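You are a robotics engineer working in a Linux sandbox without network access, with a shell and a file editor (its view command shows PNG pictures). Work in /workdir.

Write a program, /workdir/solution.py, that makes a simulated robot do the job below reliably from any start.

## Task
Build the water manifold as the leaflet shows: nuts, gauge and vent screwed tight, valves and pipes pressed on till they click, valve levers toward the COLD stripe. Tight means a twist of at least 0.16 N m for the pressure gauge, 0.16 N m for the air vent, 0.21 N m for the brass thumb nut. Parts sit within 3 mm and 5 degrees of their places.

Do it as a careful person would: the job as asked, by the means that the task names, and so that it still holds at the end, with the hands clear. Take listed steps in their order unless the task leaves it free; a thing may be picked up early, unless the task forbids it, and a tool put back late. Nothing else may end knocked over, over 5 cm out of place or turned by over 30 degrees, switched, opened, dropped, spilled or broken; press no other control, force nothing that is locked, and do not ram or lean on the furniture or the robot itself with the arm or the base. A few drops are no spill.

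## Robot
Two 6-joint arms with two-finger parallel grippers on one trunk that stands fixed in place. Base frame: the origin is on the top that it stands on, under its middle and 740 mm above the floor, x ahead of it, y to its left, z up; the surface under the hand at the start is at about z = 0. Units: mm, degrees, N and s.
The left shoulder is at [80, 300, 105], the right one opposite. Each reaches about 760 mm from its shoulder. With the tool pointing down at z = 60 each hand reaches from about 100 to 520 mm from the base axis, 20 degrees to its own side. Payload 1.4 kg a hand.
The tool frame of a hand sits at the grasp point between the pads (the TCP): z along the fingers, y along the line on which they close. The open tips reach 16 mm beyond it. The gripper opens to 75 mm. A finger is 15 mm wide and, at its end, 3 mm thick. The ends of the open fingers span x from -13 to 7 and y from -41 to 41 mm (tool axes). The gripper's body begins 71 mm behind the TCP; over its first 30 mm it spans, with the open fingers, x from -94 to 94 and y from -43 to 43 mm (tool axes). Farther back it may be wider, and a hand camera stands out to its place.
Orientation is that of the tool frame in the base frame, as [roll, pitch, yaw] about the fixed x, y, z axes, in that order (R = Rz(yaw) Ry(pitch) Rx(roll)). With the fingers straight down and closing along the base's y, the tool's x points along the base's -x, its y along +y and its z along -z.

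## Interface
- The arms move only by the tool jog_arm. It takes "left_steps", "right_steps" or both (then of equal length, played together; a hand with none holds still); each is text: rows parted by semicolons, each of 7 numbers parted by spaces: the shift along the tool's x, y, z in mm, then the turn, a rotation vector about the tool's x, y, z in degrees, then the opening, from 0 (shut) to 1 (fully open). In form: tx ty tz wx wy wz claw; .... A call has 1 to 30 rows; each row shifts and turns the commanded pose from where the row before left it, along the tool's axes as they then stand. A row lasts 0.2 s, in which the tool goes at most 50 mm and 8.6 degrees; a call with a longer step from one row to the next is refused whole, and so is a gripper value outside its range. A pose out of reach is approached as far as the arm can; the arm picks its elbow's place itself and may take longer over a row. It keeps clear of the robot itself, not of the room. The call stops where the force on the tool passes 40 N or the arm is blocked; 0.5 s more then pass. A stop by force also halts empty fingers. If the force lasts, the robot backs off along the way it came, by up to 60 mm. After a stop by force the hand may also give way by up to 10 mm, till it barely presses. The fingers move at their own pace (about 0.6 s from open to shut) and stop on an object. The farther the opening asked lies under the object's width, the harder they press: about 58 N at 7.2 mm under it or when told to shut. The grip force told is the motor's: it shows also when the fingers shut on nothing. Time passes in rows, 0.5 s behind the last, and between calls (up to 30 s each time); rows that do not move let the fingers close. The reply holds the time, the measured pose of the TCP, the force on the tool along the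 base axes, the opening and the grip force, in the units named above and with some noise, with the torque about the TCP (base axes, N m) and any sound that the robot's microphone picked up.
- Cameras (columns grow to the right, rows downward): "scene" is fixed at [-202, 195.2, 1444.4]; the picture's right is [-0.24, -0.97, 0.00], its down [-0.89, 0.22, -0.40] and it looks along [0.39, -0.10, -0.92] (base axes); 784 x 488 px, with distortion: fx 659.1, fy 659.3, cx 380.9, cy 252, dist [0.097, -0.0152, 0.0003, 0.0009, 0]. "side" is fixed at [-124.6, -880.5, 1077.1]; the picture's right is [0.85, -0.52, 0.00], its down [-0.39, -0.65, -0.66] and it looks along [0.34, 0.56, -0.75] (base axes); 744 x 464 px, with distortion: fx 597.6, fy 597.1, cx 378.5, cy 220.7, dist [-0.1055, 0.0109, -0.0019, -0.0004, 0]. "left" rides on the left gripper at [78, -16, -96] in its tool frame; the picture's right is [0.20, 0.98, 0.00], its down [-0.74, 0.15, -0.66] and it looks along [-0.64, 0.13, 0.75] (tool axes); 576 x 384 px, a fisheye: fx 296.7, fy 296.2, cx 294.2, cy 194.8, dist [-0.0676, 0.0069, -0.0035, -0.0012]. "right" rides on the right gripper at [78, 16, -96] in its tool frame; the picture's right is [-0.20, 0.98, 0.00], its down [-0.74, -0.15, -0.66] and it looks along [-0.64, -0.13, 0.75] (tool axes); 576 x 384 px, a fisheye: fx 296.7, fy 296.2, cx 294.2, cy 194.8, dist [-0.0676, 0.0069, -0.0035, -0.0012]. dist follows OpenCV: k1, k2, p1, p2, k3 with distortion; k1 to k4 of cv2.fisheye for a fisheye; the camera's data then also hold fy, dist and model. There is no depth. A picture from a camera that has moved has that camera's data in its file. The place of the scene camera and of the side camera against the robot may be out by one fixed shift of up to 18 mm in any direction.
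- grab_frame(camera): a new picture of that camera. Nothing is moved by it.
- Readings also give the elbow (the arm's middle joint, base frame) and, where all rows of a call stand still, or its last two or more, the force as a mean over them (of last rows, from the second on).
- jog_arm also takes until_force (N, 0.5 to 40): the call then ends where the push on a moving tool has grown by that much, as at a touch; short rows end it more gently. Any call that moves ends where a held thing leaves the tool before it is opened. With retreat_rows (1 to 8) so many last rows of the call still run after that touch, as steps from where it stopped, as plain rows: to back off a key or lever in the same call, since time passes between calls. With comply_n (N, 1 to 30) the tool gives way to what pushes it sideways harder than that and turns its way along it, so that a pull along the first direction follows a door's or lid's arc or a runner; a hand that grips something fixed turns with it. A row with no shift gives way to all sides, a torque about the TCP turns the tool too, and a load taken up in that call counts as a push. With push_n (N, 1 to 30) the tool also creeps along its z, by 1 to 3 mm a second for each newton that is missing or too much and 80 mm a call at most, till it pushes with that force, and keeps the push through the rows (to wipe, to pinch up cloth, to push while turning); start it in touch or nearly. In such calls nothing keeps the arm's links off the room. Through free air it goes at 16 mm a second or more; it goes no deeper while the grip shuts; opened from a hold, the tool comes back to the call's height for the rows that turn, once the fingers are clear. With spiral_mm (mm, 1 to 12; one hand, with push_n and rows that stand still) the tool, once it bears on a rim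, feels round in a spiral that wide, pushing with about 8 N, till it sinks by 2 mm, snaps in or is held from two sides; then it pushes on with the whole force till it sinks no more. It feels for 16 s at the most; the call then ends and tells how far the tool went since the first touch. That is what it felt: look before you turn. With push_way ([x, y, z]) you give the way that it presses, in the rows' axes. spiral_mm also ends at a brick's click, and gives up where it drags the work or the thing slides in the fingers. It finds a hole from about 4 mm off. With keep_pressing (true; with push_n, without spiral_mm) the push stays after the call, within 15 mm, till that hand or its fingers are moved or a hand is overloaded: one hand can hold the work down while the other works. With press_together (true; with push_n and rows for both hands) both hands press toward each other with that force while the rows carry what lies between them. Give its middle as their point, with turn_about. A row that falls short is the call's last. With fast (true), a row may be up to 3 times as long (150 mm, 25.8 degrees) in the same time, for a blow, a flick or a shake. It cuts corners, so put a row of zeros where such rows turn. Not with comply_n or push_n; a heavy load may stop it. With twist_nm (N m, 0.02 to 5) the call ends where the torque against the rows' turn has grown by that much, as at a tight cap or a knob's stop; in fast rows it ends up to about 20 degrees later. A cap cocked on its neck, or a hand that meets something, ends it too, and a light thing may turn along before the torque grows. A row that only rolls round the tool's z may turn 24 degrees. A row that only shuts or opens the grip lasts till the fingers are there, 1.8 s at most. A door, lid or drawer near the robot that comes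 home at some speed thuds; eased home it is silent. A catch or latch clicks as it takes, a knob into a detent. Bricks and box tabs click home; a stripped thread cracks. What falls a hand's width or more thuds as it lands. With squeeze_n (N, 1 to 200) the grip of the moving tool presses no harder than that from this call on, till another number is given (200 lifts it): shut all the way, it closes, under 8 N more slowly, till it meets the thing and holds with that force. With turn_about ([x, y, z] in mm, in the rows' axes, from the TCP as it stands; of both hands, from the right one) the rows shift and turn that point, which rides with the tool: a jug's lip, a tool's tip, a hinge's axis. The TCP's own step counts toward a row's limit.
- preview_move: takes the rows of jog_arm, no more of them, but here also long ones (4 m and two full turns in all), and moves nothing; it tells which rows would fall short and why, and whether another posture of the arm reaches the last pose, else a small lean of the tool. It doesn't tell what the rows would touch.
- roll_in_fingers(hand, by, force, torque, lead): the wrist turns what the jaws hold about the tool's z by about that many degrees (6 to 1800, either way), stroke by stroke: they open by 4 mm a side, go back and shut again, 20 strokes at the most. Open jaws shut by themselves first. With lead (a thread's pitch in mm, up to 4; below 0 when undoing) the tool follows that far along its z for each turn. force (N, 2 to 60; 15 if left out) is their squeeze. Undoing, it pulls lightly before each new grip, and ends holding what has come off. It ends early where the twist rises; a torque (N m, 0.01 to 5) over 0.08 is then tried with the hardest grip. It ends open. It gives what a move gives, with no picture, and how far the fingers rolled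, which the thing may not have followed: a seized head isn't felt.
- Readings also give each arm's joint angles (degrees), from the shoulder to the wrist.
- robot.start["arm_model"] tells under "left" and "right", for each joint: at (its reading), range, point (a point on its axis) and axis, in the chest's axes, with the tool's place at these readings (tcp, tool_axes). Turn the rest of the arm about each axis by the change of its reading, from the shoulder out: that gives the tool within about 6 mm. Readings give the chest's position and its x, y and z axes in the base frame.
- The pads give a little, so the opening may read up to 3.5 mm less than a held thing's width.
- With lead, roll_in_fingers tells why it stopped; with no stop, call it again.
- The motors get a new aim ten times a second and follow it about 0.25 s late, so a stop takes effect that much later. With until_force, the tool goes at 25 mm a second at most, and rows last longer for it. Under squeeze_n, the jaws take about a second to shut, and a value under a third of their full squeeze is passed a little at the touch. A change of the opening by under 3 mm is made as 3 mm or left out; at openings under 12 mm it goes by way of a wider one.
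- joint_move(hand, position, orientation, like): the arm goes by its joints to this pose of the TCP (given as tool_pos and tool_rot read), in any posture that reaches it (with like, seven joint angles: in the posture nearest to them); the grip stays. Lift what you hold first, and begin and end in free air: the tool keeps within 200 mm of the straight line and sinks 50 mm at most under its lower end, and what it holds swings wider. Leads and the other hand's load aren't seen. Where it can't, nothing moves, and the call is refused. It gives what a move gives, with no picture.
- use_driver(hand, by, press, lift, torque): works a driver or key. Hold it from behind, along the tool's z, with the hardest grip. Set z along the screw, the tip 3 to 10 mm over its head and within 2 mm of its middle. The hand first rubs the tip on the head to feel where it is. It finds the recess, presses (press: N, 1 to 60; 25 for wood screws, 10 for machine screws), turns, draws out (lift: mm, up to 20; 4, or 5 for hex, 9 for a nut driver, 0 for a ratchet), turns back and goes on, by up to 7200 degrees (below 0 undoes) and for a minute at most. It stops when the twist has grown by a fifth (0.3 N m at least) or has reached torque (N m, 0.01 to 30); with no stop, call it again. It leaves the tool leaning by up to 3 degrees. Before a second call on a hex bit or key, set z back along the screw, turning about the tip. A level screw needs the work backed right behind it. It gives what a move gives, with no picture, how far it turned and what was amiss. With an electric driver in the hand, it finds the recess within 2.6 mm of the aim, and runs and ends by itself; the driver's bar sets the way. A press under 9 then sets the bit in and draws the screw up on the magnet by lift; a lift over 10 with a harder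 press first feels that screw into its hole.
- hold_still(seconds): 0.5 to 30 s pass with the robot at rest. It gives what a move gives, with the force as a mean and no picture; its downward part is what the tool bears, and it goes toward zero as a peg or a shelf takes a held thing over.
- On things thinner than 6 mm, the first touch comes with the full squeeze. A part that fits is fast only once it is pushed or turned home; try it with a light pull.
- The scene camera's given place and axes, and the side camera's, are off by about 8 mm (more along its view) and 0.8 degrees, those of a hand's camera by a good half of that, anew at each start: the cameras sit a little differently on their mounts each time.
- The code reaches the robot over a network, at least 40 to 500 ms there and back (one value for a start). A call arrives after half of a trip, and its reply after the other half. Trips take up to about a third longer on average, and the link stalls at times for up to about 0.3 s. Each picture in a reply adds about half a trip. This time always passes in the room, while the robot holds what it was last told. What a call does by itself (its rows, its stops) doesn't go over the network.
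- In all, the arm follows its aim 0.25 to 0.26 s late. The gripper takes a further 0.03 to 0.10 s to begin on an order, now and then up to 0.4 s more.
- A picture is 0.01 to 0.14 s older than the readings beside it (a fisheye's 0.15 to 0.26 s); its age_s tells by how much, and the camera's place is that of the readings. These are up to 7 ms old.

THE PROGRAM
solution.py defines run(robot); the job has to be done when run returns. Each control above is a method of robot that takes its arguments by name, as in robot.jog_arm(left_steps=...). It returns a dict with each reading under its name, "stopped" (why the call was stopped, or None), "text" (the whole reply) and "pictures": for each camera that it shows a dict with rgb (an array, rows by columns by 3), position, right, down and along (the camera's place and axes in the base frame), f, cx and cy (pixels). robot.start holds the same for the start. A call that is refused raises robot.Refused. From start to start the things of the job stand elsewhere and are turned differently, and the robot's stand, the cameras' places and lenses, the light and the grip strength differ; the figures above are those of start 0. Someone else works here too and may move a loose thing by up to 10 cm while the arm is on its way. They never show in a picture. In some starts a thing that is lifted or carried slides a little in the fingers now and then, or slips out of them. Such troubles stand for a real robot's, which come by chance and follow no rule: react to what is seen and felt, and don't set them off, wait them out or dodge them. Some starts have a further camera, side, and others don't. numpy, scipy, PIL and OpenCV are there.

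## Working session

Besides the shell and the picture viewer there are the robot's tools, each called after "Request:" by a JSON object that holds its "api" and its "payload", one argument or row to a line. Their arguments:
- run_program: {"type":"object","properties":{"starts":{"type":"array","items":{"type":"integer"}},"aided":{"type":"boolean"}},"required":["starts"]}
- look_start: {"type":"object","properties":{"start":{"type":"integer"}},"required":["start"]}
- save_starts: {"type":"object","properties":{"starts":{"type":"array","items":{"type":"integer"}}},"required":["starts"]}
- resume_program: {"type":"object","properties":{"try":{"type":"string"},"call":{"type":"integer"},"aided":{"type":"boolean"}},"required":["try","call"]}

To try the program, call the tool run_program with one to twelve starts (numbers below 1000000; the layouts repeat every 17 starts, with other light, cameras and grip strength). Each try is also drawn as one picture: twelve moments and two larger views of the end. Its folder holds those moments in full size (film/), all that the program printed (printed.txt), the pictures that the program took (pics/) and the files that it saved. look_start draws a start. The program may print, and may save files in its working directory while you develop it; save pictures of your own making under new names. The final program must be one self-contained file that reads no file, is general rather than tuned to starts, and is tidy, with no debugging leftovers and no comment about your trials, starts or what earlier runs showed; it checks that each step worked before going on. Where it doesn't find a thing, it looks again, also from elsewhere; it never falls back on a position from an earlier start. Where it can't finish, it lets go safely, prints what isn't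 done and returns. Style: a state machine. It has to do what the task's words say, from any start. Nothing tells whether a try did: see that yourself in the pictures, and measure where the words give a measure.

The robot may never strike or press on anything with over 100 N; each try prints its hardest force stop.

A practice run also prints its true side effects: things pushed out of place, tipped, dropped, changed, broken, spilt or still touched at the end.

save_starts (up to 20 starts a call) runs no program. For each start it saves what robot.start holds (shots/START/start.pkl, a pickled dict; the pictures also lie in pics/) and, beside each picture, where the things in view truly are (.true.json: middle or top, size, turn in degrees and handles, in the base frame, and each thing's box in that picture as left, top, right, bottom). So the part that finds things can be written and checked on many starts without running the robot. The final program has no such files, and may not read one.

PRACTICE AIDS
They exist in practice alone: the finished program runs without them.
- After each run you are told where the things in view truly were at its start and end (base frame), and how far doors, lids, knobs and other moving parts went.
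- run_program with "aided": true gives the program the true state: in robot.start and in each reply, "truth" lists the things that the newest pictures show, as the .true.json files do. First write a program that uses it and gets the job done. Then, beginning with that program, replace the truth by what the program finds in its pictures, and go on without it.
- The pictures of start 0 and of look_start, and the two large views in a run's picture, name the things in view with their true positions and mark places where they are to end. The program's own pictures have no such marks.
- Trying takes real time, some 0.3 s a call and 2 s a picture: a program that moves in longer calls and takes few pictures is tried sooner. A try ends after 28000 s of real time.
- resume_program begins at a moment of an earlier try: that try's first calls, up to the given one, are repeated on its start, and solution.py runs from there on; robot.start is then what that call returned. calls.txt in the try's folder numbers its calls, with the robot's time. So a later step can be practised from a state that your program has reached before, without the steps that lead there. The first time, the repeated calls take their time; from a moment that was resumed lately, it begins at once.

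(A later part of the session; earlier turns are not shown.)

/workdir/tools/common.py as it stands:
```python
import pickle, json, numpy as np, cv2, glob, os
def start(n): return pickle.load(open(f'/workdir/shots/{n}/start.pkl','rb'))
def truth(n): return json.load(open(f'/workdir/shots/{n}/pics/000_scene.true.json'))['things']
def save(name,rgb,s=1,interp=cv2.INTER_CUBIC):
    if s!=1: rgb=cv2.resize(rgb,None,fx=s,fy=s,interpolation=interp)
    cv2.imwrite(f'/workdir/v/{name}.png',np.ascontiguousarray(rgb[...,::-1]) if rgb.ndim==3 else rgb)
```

View /workdir/v/a.png

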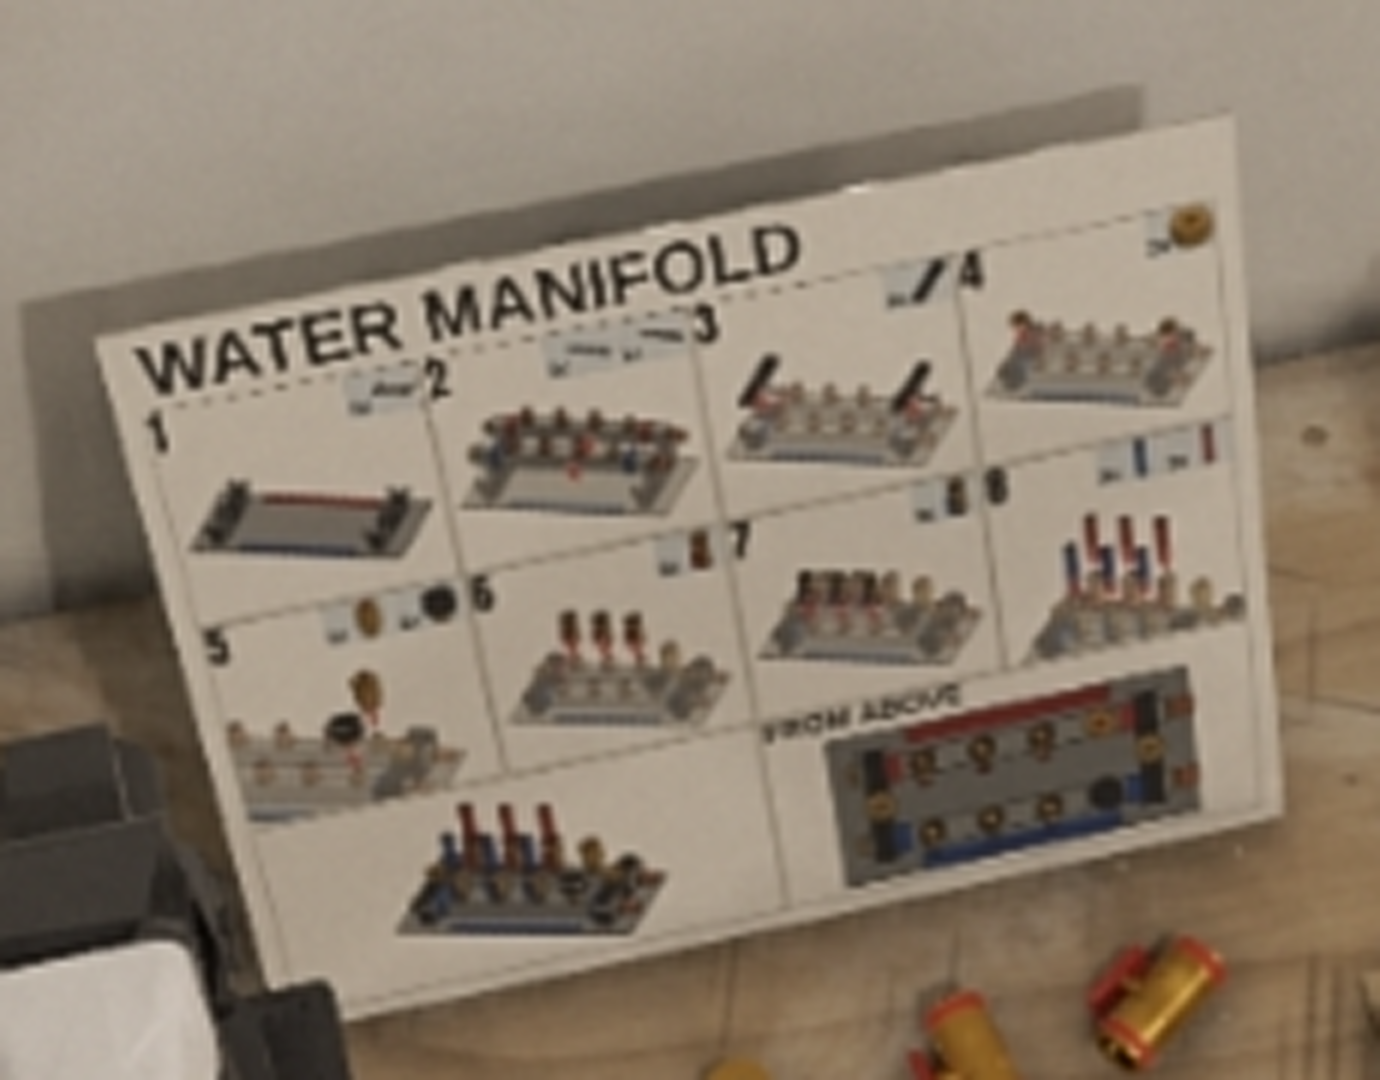

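View /workdir/v/b.png

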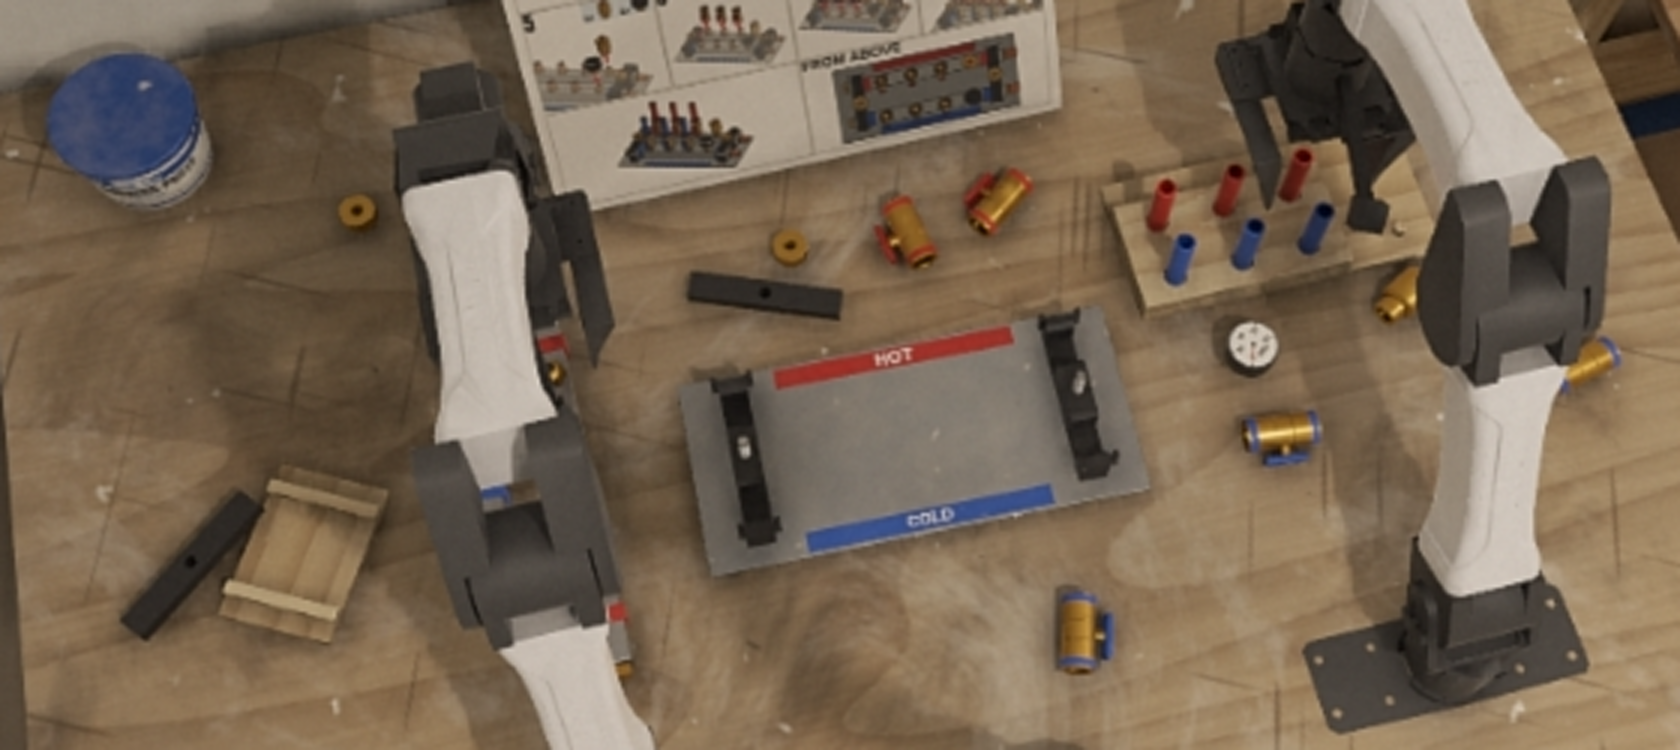

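View /workdir/v/g0.png

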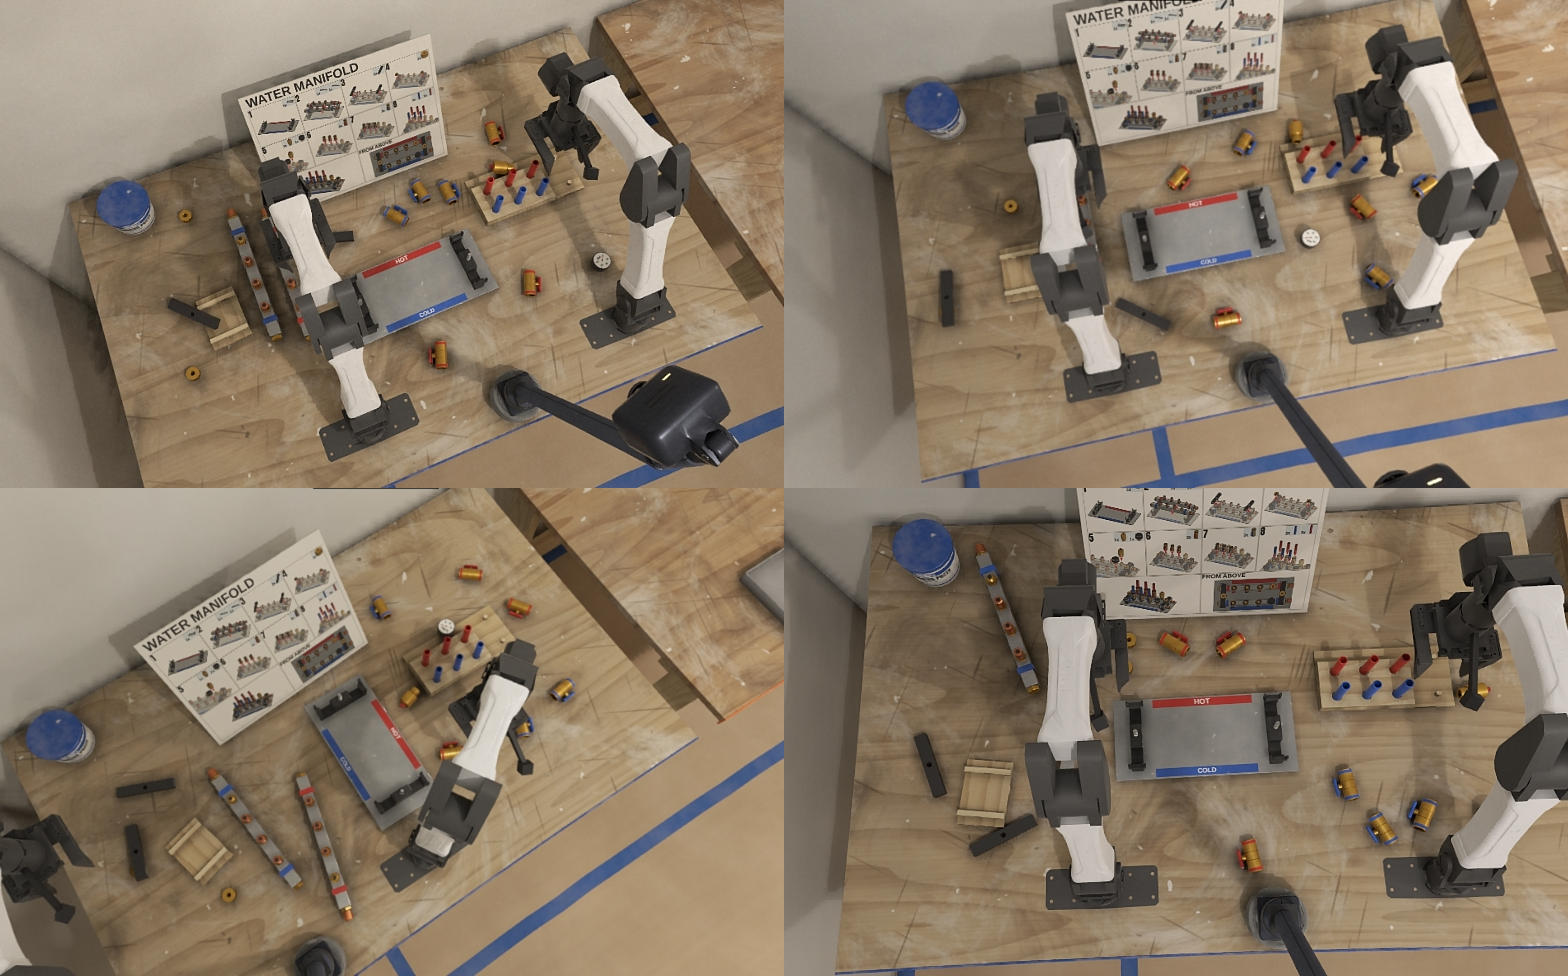

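View /workdir/v/g1.png

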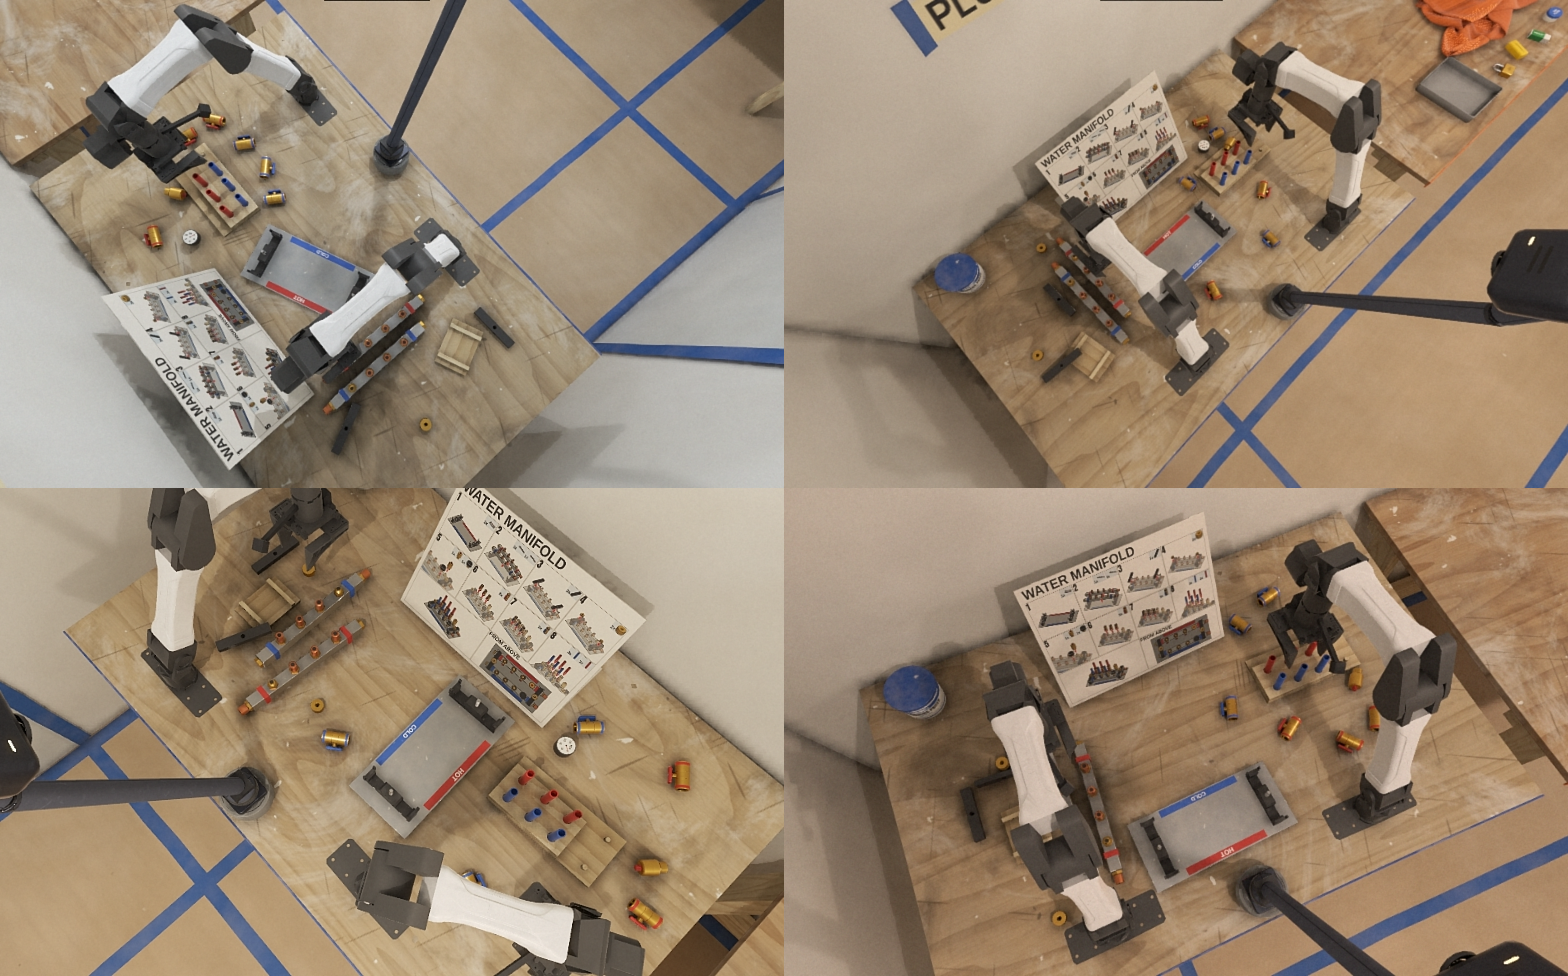

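View /workdir/v/g2.png

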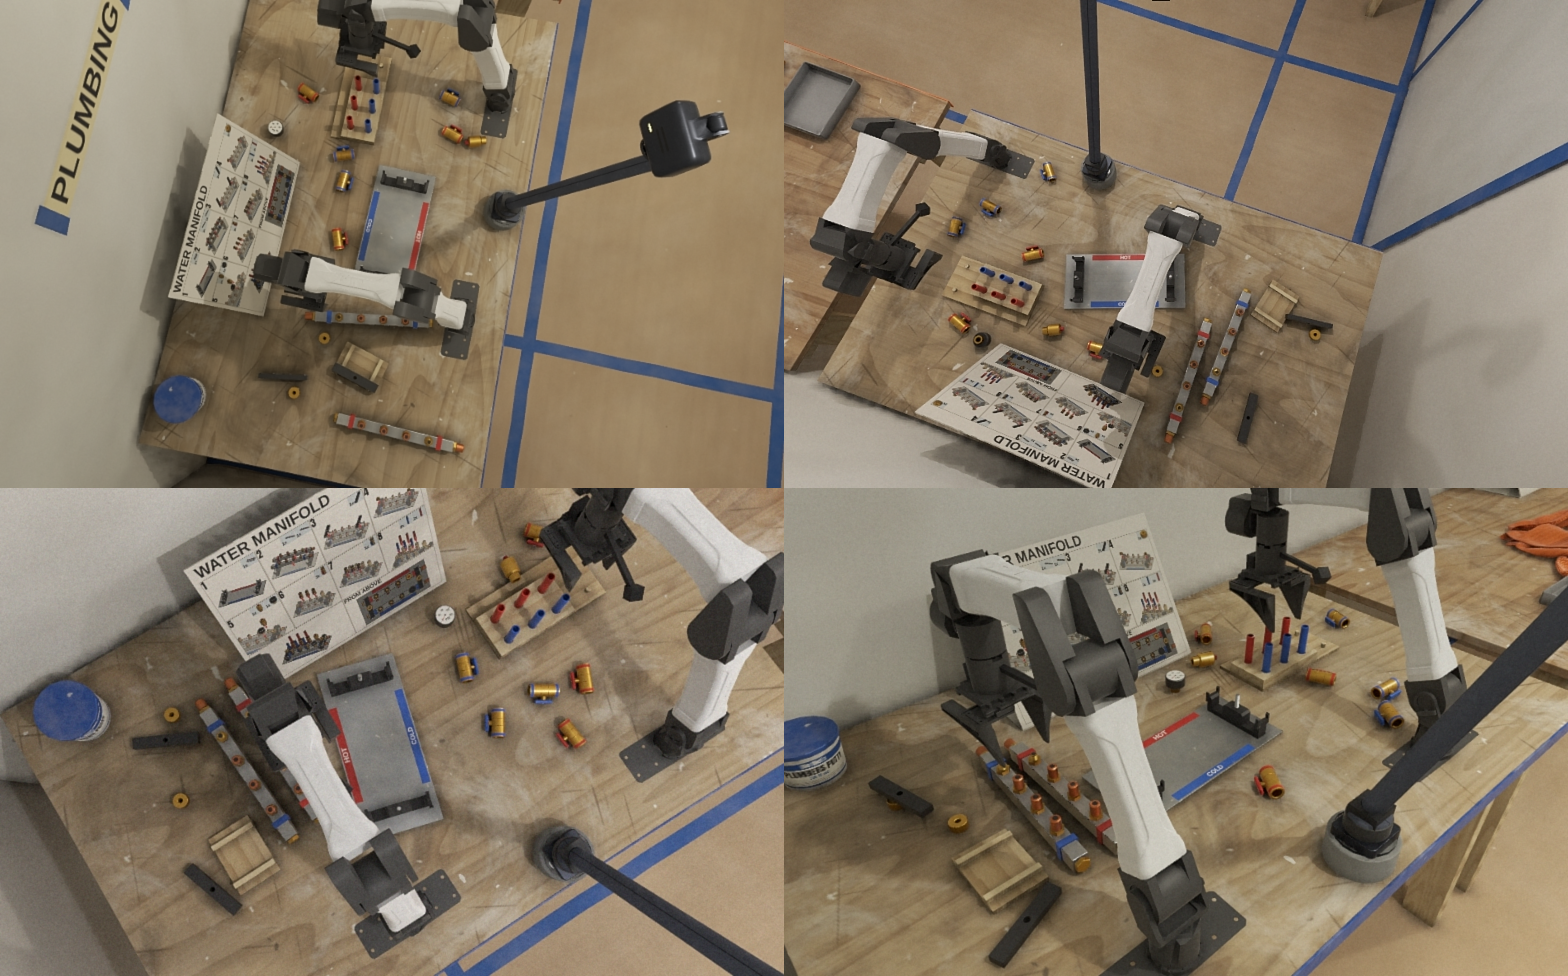

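View /workdir/v/g3.png

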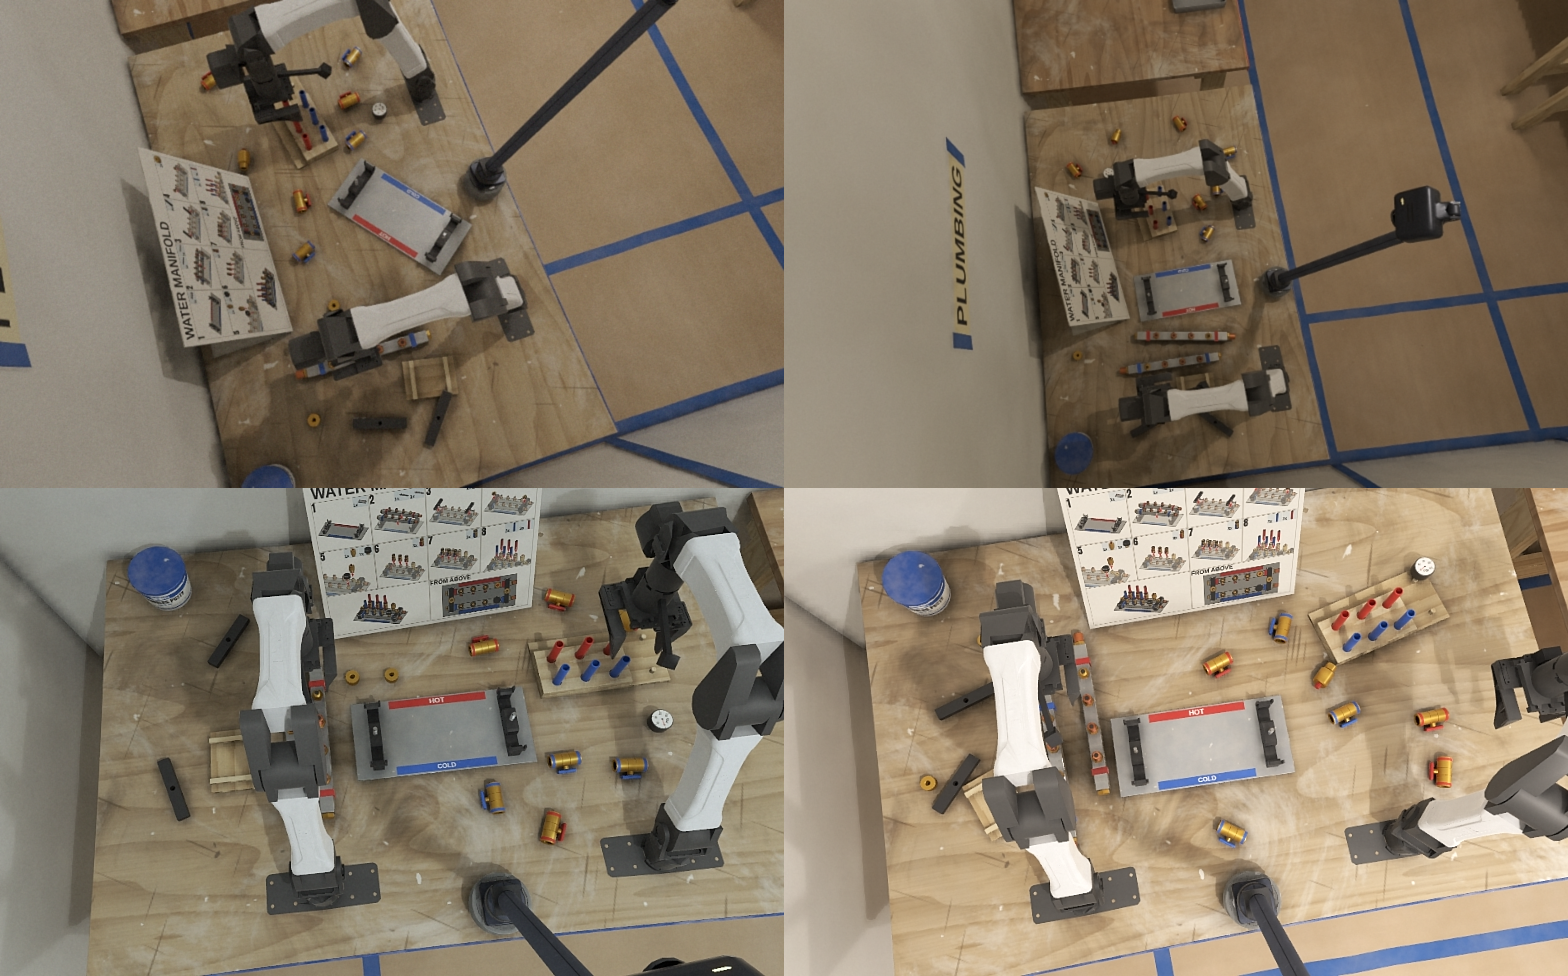

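```bash
cd /workdir/tools; python3 -c "
from common import *
for i in range(17):
    d=start(i)
    print('==',i,list(d['pictures']),d['left_tool_pos'],d['right_tool_pos'],d['chest position'],d['arm_model']['left']['point'][0],d['arm_model']['right']['point'][0], d['pictures']['scene']['position'], d['pictures']['scene']['f'],d['pictures']['left']['f'],d['pictures']['left']['rgb'].shape)
    print('; '.join('%s %d,%d,%d y%d t%d'%(''.join(w[0] for w in t['name'].split()),*t['centre'],t['yaw'],t['tilt']) for t in truth(i)))
"
```

```text
== 0 ['scene', 'right', 'left', 'side'] [395.7, 295.4, 121.6] [397.3, -295.5, 124.8] [-0.0, 0.1, 104.8] [60.0, 300.0, -40.9] [60.0, -300.0, -40.9] [-202.   195.2 1444.4] 659.1 296.7 (384, 576, 3)
mb 319,36,34 y-92 t0; rbmb 351,292,27 y1 t0; bbmb 465,353,27 y-3 t0; cb 350,573,10 y-142 t7; cb 462,120,6 y-22 t0; btn 609,419,7 y-86 t0; btn 497,91,7 y31 t0; pg 318,-234,18 y-51 t0; av 337,-370,15 y118 t90; rsv 484,1,11 y99 t90; rsv 498,-78,11 y36 t90; rsv 543,-433,11 y8 t90; bsv 246,-237,11 y174 t90; bsv 137,-49,11 y-108 t90; bsv 254,-477,11 y13 t90; rpt 439,-195,48 y-90 t0
== 1 ['scene', 'right', 'left', 'side'] [397.0, 295.0, 129.2] [397.0, -295.6, 124.3] [0.0, -0.1, 105.0] [60.0, 300.0, -40.9] [60.0, -300.0, -40.9] [ -93.5  321.9 1395. ] 659.1 296.7 (384, 576, 3)
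mb 301,95,34 y-89 t0; rbmb 435,344,27 y-1 t0; bbmb 462,414,27 y0 t0; cb 422,560,17 y136 t33; cb 481,234,6 y163 t0; btn 301,599,7 y-146 t0; btn 653,512,7 y95 t0; pg 191,-301,18 y116 t0; av 485,-205,23 y152 t90; rsv 205,-146,11 y-115 t90; rsv 138,111,11 y69 t90; rsv 578,-236,11 y-101 t90; bsv 471,63,11 y-53 t90; bsv 478,-73,11 y-90 t90; bsv 504,-4,11 y95 t90; rpt 439,-145,48 y-90 t0
== 2 ['scene', 'right', 'left', 'side'] [396.4, 296.1, 127.5] [397.0, -295.7, 124.5] [-0.1, 0.1, 104.9] [60.0, 300.0, -40.9] [60.0, -300.0, -40.9] [  53.5  178.5 1161.5] 539.8 296.7 (384, 576, 3)
mb 325,50,34 y-90 t0; rbmb 423,296,27 y0 t0; bbmb 445,362,27 y-3 t0; cb 289,609,18 y88 t13; cb 173,212,6 y-37 t0; btn 265,616,7 y-153 t0; btn 466,453,7 y-94 t0; pg 260,-171,18 y-128 t0; av 511,-207,17 y-11 t95; rsv 131,41,11 y-1 t90; rsv 453,73,11 y-141 t90; rsv 306,-302,11 y119 t90; bsv 505,-90,11 y-131 t90; bsv 331,-448,11 y23 t90; bsv 152,-291,11 y126 t90; rpt 439,-195,48 y-90 t0
== 3 ['scene', 'right', 'left', 'side'] [396.3, 295.6, 122.3] [159.9, -540.6, 125.1] [-0.0, -0.0, 105.0] [60.0, 300.0, -40.9] [60.0, -300.0, -40.9] [  47.2 -191.6 1194.6] 546.9 296.7 (384, 576, 3)
mb 320,-328,34 y179 t0; rbmb 196,-129,27 y167 t0; bbmb 311,-22,27 y6 t0; cb 402,208,16 y-102 t10; cb 519,133,6 y157 t0; btn 218,91,7 y-115 t0; btn 367,225,7 y18 t0; pg 462,-632,26 y-174 t0; av 371,-466,15 y-74 t90; rsv 415,-813,11 y123 t90; rsv 215,-478,11 y-24 t90; rsv 560,-777,11 y-41 t90; bsv 188,-772,11 y-172 t90; bsv 173,-648,11 y-114 t90; bsv 601,-537,11 y84 t90; rpt 418,-543,48 y-91 t0
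== 4 ['scene', 'right', 'left', 'side'] [392.2, 295.3, 122.4] [396.9, -295.3, 123.9] [-0.1, 0.0, 105.0] [60.0, 300.0, -40.9] [60.0, -300.0, -40.9] [  42.2  177.9 1152. ] 625.2 296.7 (384, 576, 3)
mb 330,104,34 y-89 t0; rbmb 338,350,27 y-9 t0; bbmb 580,478,27 y20 t0; cb 159,475,6 y-155 t0; cb 293,613,6 y-70 t0; btn 526,241,7 y172 t0; btn 470,249,7 y-98 t0; pg 164,-387,18 y-160 t0; av 393,-399,15 y96 t90; rsv 518,149,11 y-33 t90; rsv 104,37,11 y101 t90; rsv 512,48,11 y33 t90; bsv 225,-147,11 y99 t90; bsv 143,-199,11 y117 t90; bsv 170,-275,11 y62 t90; rpt 439,-145,48 y-90 t0
== 5 ['scene', 'right', 'left', 'side'] [398.1, 295.2, 109.9] [398.6, -295.4, 124.1] [0.1, 0.0, 105.1] [60.0, 300.0, -40.9] [60.0, -300.0, -40.9] [ 347.3  380.5 1159.6] 433.6 296.7 (384, 576, 3)
mb 380,117,34 y-66 t0; rbmb 357,349,27 y-1 t0; bbmb 399,405,27 y0 t0; cb 547,468,6 y-65 t0; cb 102,528,6 y-178 t0; btn 393,588,7 y146 t0; btn 209,298,7 y-93 t0; pg 552,-159,18 y-39 t0; av 513,-289,15 y38 t90; rsv 629,-230,11 y-20 t90; rsv 396,-402,11 y81 t90; rsv 312,-396,11 y36 t90; bsv 319,-116,11 y-122 t90; bsv 285,-294,11 y-120 t90; bsv 282,-195,11 y136 t90; rpt 439,-145,48 y-90 t0
== 6 ['scene', 'right', 'left', 'side'] [395.4, 295.1, 125.5] [396.1, -295.4, 124.7] [0.1, 0.2, 105.0] [60.0, 300.0, -40.9] [60.0, -300.0, -40.9] [  81.3  393.4 1081.5] 369.1 296.7 (384, 576, 3)
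mb 325,100,34 y-90 t0; rbmb 448,356,27 y0 t0; bbmb 396,412,27 y1 t0; cb 464,471,6 y92 t0; cb 311,577,19 y175 t12; btn 626,410,7 y73 t0; btn 381,610,7 y-17 t0; pg 529,-200,18 y-145 t0; av 478,-272,23 y-164 t90; rsv 607,-270,11 y157 t90; rsv 283,-231,11 y-149 t90; rsv 168,128,11 y70 t90; bsv 543,-277,11 y-12 t90; bsv 472,-76,11 y-82 t90; bsv 158,-118,11 y86 t90; rpt 439,-145,48 y-90 t0
== 7 ['scene', 'right', 'left', 'side'] [398.0, 295.8, 115.5] [161.2, -540.5, 124.1] [0.0, -0.0, 105.2] [60.0, 300.0, -40.9] [60.0, -300.0, -40.9] [  50.2 -350.3 1144.9] 565.5 296.7 (384, 576, 3)
mb 335,-190,34 y-177 t0; rbmb 261,136,27 y176 t0; bbmb 358,209,27 y1 t0; cb 399,390,6 y89 t0; cb 214,274,15 y67 t9; btn 429,310,7 y66 t0; btn 227,50,7 y173 t0; pg 532,-364,18 y24 t0; av 473,-629,15 y-41 t90; rsv 396,-676,11 y-172 t90; rsv 656,-555,11 y127 t90; rsv 281,-579,11 y-176 t90; bsv 203,-34,11 y-142 t90; bsv 206,-432,11 y-19 t90; bsv 609,-365,11 y48 t90; rpt 419,-355,48 y-87 t0
== 8 ['scene', 'right', 'left', 'side'] [397.8, 295.7, 127.3] [396.6, -295.1, 124.2] [0.2, -0.1, 104.9] [60.0, 300.0, -40.9] [60.0, -300.0, -40.9] [  38.2  206.6 1096.2] 490.6 296.7 (384, 576, 3)
mb 165,30,34 y92 t0; rbmb 293,245,27 y175 t0; bbmb 399,305,27 y0 t0; cb 397,497,6 y-92 t0; cb 451,410,11 y176 t90; btn 119,397,7 y58 t0; btn 481,404,7 y-69 t0; pg 544,-365,18 y145 t0; av 335,-427,15 y-39 t90; rsv 295,-227,11 y33 t90; rsv 230,-424,11 y-119 t90; rsv 207,-333,11 y127 t90; bsv 584,-244,11 y117 t90; bsv 393,-124,11 y69 t90; bsv 632,-347,11 y14 t90; rpt 439,-245,48 y-90 t0
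== 9 ['scene', 'right', 'left', 'side'] [396.2, 295.3, 127.3] [392.8, -295.6, 127.8] [0.0, 0.1, 105.0] [60.0, 300.0, -40.9] [60.0, -300.0, -40.9] [ 244.6  384.7 1515.3] 576.7 296.7 (384, 576, 3)
mb 272,107,34 y88 t0; rbmb 165,604,27 y178 t0; bbmb 291,347,27 y8 t0; cb 296,495,22 y-106 t0; cb 475,528,11 y90 t90; btn 439,561,7 y39 t0; btn 393,416,7 y-86 t0; pg 634,-102,18 y161 t0; av 105,-173,15 y-162 t90; rsv 575,-217,11 y64 t90; rsv 166,-186,11 y-109 t90; rsv 407,156,11 y-160 t90; bsv 425,1,11 y176 t90; bsv 445,-75,11 y-70 t90; bsv 192,-285,11 y-105 t90; rpt 439,-145,48 y-90 t0
== 10 ['scene', 'right', 'left', 'side'] [395.7, 295.9, 121.8] [396.8, -295.4, 124.5] [-0.1, 0.0, 104.9] [60.0, 300.0, -40.9] [60.0, -300.0, -40.9] [ 437.4  362.3 1183.6] 424.5 296.7 (384, 576, 3)
mb 278,193,34 y111 t0; rbmb 463,449,27 y0 t0; bbmb 348,515,27 y-3 t0; cb 500,625,6 y91 t0; cb 208,704,15 y-103 t88; btn 236,730,7 y124 t0; btn 476,365,7 y-15 t0; pg 561,-106,18 y44 t180; av 472,62,15 y-63 t90; rsv 481,195,11 y5 t90; rsv 296,-83,11 y-146 t90; rsv 536,-180,11 y161 t90; bsv 301,-313,11 y101 t90; bsv 55,-144,11 y-49 t90; bsv 217,-254,11 y-7 t90; rpt 439,-45,48 y-90 t0
== 11 ['scene', 'right', 'left', 'side'] [396.6, 295.9, 126.6] [397.2, -295.3, 124.4] [0.1, -0.1, 104.9] [60.0, 300.0, -40.9] [60.0, -300.0, -40.9] [ 230.9  267.  1152.6] 600.1 296.7 (384, 576, 3)
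mb 353,177,34 y-16 t0; rbmb 454,351,27 y2 t0; bbmb 448,415,27 y3 t0; cb 292,579,6 y108 t0; cb 580,515,6 y-26 t0; btn 616,480,7 y-6 t0; btn 465,548,7 y-178 t0; pg 496,-66,18 y-90 t0; av 510,-232,16 y78 t96; rsv 173,-141,11 y93 t90; rsv 538,-317,11 y130 t90; rsv 250,-223,11 y64 t90; bsv 269,-35,11 y57 t90; bsv 389,-52,11 y-112 t90; bsv 267,-146,11 y147 t90; rpt 439,-145,48 y-90 t0
== 12 ['scene', 'right', 'left', 'side'] [397.3, 295.4, 120.2] [397.9, -296.1, 124.0] [0.0, -0.1, 104.9] [60.0, 300.0, -40.9] [60.0, -300.0, -40.9] [-247.4  597.5  682.7] 601.2 296.7 (384, 576, 3)
mb 327,31,34 y-88 t0; rbmb 381,252,27 y1 t0; bbmb 395,307,27 y-2 t0; cb 212,417,6 y22 t0; cb 531,446,20 y105 t0; btn 430,404,7 y-91 t0; btn 538,452,7 y-101 t0; pg 491,-90,18 y-105 t0; av 520,-199,15 y68 t90; rsv 178,-11,11 y59 t90; rsv 320,-335,11 y-65 t90; rsv 605,-278,11 y47 t90; bsv 449,-556,11 y73 t90; bsv 203,-387,11 y176 t90; bsv 157,-315,11 y57 t90; rpt 439,-245,48 y-90 t0
== 13 ['scene', 'right', 'left', 'side'] [396.3, 295.4, 127.4] [396.5, -295.3, 124.6] [0.0, -0.2, 105.1] [60.0, 300.0, -40.9] [60.0, -300.0, -40.9] [ 378.4  379.2 1158.8] 470.6 296.7 (384, 576, 3)
mb 235,14,34 y-52 t0; rbmb 427,252,27 y-3 t0; bbmb 427,318,27 y-2 t0; cb 440,472,6 y-108 t0; cb 311,501,15 y-40 t8; btn 579,417,7 y-70 t0; btn 461,184,7 y148 t0; pg 193,-268,18 y-92 t0; av 569,-257,15 y75 t90; rsv 259,-336,11 y-82 t90; rsv 592,-510,11 y-65 t90; rsv 458,-98,11 y177 t90; bsv 490,36,11 y115 t90; bsv 213,-455,11 y-53 t90; bsv 278,-219,11 y-65 t90; rpt 399,-227,48 y-80 t0
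== 14 ['scene', 'right', 'left', 'side'] [396.5, 295.5, 131.4] [396.9, -295.4, 124.1] [0.1, -0.2, 104.9] [60.0, 300.0, -40.9] [60.0, -300.0, -40.9] [ 416.9  195.3 1526.4] 452.8 296.7 (384, 576, 3)
mb 298,-16,34 y2 t0; rbmb 327,134,27 y172 t0; bbmb 385,212,27 y0 t0; cb 272,404,6 y48 t0; cb 478,384,18 y109 t11; btn 678,146,7 y107 t0; btn 453,377,7 y-4 t0; pg 510,-458,18 y108 t0; av 470,-600,15 y-118 t90; rsv 210,-314,11 y25 t90; rsv 229,-625,11 y-155 t90; rsv 626,-496,11 y-150 t90; bsv 74,-486,11 y99 t90; bsv 200,-203,11 y-37 t90; bsv 135,-361,11 y175 t90; rpt 373,-242,48 y-81 t0
== 15 ['scene', 'right', 'left', 'side'] [396.1, 295.9, 120.3] [398.4, -295.8, 124.1] [-0.0, -0.0, 104.9] [60.0, 300.0, -40.9] [60.0, -300.0, -40.9] [ -60.7  193.1 1086.8] 601.3 296.7 (384, 576, 3)
mb 325,50,34 y-90 t0; rbmb 344,280,27 y0 t0; bbmb 337,334,27 y2 t0; cb 569,451,6 y-124 t0; cb 271,561,6 y108 t0; btn 459,210,7 y-53 t0; btn 455,132,7 y22 t0; pg 294,-351,18 y-26 t0; av 512,-345,19 y22 t71; rsv 498,-57,11 y6 t90; rsv 117,-122,11 y-115 t90; rsv 580,-225,11 y156 t90; bsv 184,-22,11 y91 t90; bsv 214,-282,11 y175 t90; bsv 237,-167,11 y-178 t90; rpt 444,-179,48 y-88 t0
== 16 ['scene', 'right', 'left', 'side'] [396.7, 295.2, 129.4] [220.6, -510.2, 123.9] [-0.1, 0.1, 105.0] [60.0, 300.0, -40.9] [60.0, -300.0, -40.9] [  99.7  126.9 1154.2] 595.5 296.7 (384, 576, 3)
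mb 298,33,34 y-92 t0; rbmb 399,235,27 y0 t0; bbmb 303,313,27 y-178 t0; cb 466,470,6 y18 t0; cb 308,508,6 y-132 t0; btn 581,419,7 y15 t0; btn 318,558,7 y-62 t0; pg 564,-458,26 y-91 t0; av 388,-228,15 y-46 t90; rsv 267,-410,11 y-178 t90; rsv 448,-31,11 y-162 t90; rsv 167,-400,11 y73 t90; bsv 305,-252,11 y-165 t90; bsv 504,-166,11 y65 t90; bsv 119,13,11 y144 t90; rpt 481,-269,48 y-76 t0
```

```bash
cd /workdir; cat > solution.py <<'E'
import numpy as np, time, pickle, os
from scipy.spatial.transform import Rotation as Ro
def show(tag,r):
    print('##',tag, list(r.get('pictures',{})), r['stopped']); print(r['text'])
def run(robot):
    print(os.getcwd(), [m for m in dir(robot) if not m.startswith('_')])
    print(list(robot.start))
    t=time.time()
    r=robot.jog_arm(left_steps='0 0 -30 0 0 0 1;0 0 -30 0 0 0 1'); show('up',r); print(list(r)); print(time.time()-t)
    r=robot.jog_arm(left_steps='0 0 0 0 0 0 1'); show('zero',r); print(time.time()-t)
    r=robot.jog_arm(left_steps='0 0 0 0 0 0 1'); show('zero',r)
    for i in range(6):
        r=robot.jog_arm(left_steps='0 1 0 0 0 0 1'); print(r['left_tool_pos'],r['left_tool_rot'],r['left_wrist_force'],r['time_s'])
    for i in range(6):
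        r=robot.jog_arm(left_steps='0 0 -1 0 0 0 1'); print(r['left_tool_pos'],r['left_tool_rot'],r['left_wrist_force'],r['time_s'])
    for i in range(6):
        r=robot.jog_arm(left_steps='1 0 0 0 0 0 1'); print(r['left_tool_pos'],r['left_tool_rot'],r['left_wrist_force'],r['time_s'])
    print(time.time()-t)
    r=robot.grab_frame(camera='left'); show('grab',r); print(list(r)); print(r.get('truth')); print(time.time()-t)
    r=robot.preview_move(left_steps='-300 0 0 0 0 0 1'); show('prev',r); print(list(r))
    r=robot.hold_still(seconds=0.5); show('hold',r)
    r=robot.joint_move(hand='left',position=[320,60,200],orientation=[180,0,180]); show('jm',r)
    r=robot.grab_frame(camera='left'); print(r.get('truth'))
    r=robot.joint_move(hand='left',position=[450,60,200],orientation=[180,-60,180]); show('jm',r)
    r=robot.grab_frame(camera='left')
    r=robot.grab_frame(camera='scene');print(r.get('truth'))
    print(time.time()-t)
E
```

```text
(no output)
```

Request:
{"api": "run_program", "payload": {
  "starts": [0],
  "aided": true
}}

```text
start 0: the program crashed; ended at 18 s after 25 calls; force stops 0; side effects: none; picture: runs/002_start0/film.png
truly, at the start (base frame, mm): manifold backplate middle [319.0, 36.0, 34.0], turned -92.0 degrees; red banded manifold bar middle [351.0, 292.0, 27.0], turned 1.0 degrees; blue banded manifold bar middle [465.0, 353.0, 27.0], turned -3.0 degrees; clamp bar middle [350.0, 573.0, 10.0], turned -142.0 degrees; clamp bar middle [462.0, 120.0, 6.0], turned -22.0 degrees; brass thumb nut middle [609.0, 419.0, 7.0], turned -86.0 degrees; brass thumb nut middle [497.0, 91.0, 7.0], turned 31.0 degrees; pressure gauge middle [318.0, -234.0, 18.0], turned -51.0 degrees; air vent middle [337.0, -370.0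, 15.0], turned 118.0 degrees; red shutoff valve middle [484.0, 1.0, 11.0], turned 99.0 degrees; red shutoff valve middle [498.0, -78.0, 11.0], turned 36.0 degrees; red shutoff valve middle [543.0, -433.0, 11.0], turned 8.0 degrees; blue shutoff valve middle [246.0, -237.0, 11.0], turned 174.0 degrees; blue shutoff valve middle [137.0, -49.0, 11.0], turned -108.0 degrees; blue shutoff valve middle [254.0, -477.0, 11.0], turned 13.0 degrees; red pipe tail middle [439.0, -195.0, 48.0], turned -90.0 degrees
truly, at the end (base frame, mm): manifold backplate middle [319.0, 36.0, 34.0], turned -92.0 degrees; red banded manifold bar middle [351.0, 292.0, 27.0], turned 1.0 degrees; blue banded manifold bar middle [465.0, 353.0, 27.0], turned -3.0 degrees; clamp bar middle [350.0, 573.0, 10.0], turned -142.0 degrees; clamp bar middle [462.0, 120.0, 6.0], turned -22.0 degrees; brass thumb nut middle [609.0, 419.0, 7.0], turned -86.0 degrees; brass thumb nut middle [497.0, 91.0, 7.0], turned 31.0 degrees; pressure gauge middle [318.0, -234.0, 18.0], turned -51.0 degrees; air vent middle [337.0, -370.0, 15.0], turned 118.0 degrees; red shutoff valve middle [484.0, 1.0, 11.0], turned 99.0 degrees; red shutoff valve middle [498.0, -78.0, 11.0], turned 36.0 degrees; red shutoff valve middle [543.0, -433.0, 11.0], turned 8.0 degrees; blue shutoff valve middle [246.0, -237.0, 11.0], turned 174.0 degrees; blue shutoff valve middle [137.0, -49.0, 11.0], turned -108.0 degrees; blue shutoff valve middle [254.0, -477.0, 11.0], turned 13.0 degrees; red pipe tail middle [439.0, -195.0, 48.0], turned -90.0 degrees
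98.0, -78.0, 11.0], 'size': [25.0, 38.0, 56.0], 'yaw': 36.0, 'tilt': 90, 'foot_top_z': [-5.0, 27.0]}, {'name': 'red shutoff valve', 'centre': [543.0, -433.0, 11.0], 'size': [25.0, 38.0, 56.0], 'yaw': 8.0, 'tilt': 90, 'foot_top_z': [-5.0, 27.0]}, {'name': 'blue shutoff valve', 'centre': [246.0, -237.0, 11.0], 'size': [25.0, 38.0, 56.0], 'yaw': 174.0, 'tilt': 90, 'foot_top_z': [-5.0, 27.0]}, {'name': 'blue shutoff valve', 'centre': [137.0, -49.0, 11.0], 'size': [25.0, 38.0, 56.0], 'yaw': -108.0, 'tilt': 90, 'foot_top_z': [-5.0, 27.0]}, {'name': 'blue shutoff valve', 'centre': [254.0, -477.0, 11.0], 'size': [25.0, 38.0, 56.0], 'yaw': 13.0, 'tilt': 90, 'foot_top_z': [-5.0, 27.0]}, {'name': 'red pipe tail', 'centre': [439.0, -195.0, 48.0], 'size': [16.0, 16.0, 80.0], 'yaw': -90.0, 'tilt': 0, 'foot_top_z': [8.0, 88.0]}]
37.78510522842407
## prev [] None
left hand would fall short: row 1 (row 1: joint 4 at its end (1 is at the shoulder); short by 288.0 mm and 0.0 degrees; no clear posture reaches the last pose from here)
['stopped', 'text', 'left hand would fall short', 'truth', 'pictures']
## hold [] None
time_s: 17.6
left_tool_pos: [390.1, 301.0, 150.8]
left_tool_rot: [-179.6, -1.0, -179.8]
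left_wrist_force: [4.1, -0.9, 2.2]
left_mean force: [3.95, -0.5, 1.63]
left_moment: [-0.01, 0.04, 0.06]
left_grip_width: 75.0
left_finger_force: 0.1
left_joint angles: [-0.4, 24.6, 0.0, 68.9, 87.5, 89.6, -0.1]
left_elbow: [190.0, 301.0, 344.8]
right_tool_pos: [397.3, -295.2, 124.8]
right_tool_rot: [179.6, -0.9, -179.9]
right_wrist_force: [-1.5, -0.3, 0.3]
right_mean force: [-0.33, 0.25, -0.06]
right_moment: [0.0, 0.0, 0.03]
right_grip_width: 75.0
right_finger_force: 0.0
right_joint angles: [0.6, 25.5, 0.0, 73.5, 81.9, 89.6, 0.5]
right_elbow: [193.9, -298.9, 343.0]
chest position: [-0.0, 0.1, 104.8]
chest axes: [[1.0, 0.0, 0.0], [0.0, 1.0, 0.0], [0.0, 0.0, 1.0]]
Traceback (most recent call last):
  File "solution.py", line 22, in run
    r=robot.joint_move(hand='left',position=[320,60,200],orientation=[180,0,180]); show('jm',r)
Refused: it found no way there; nothing moved
```

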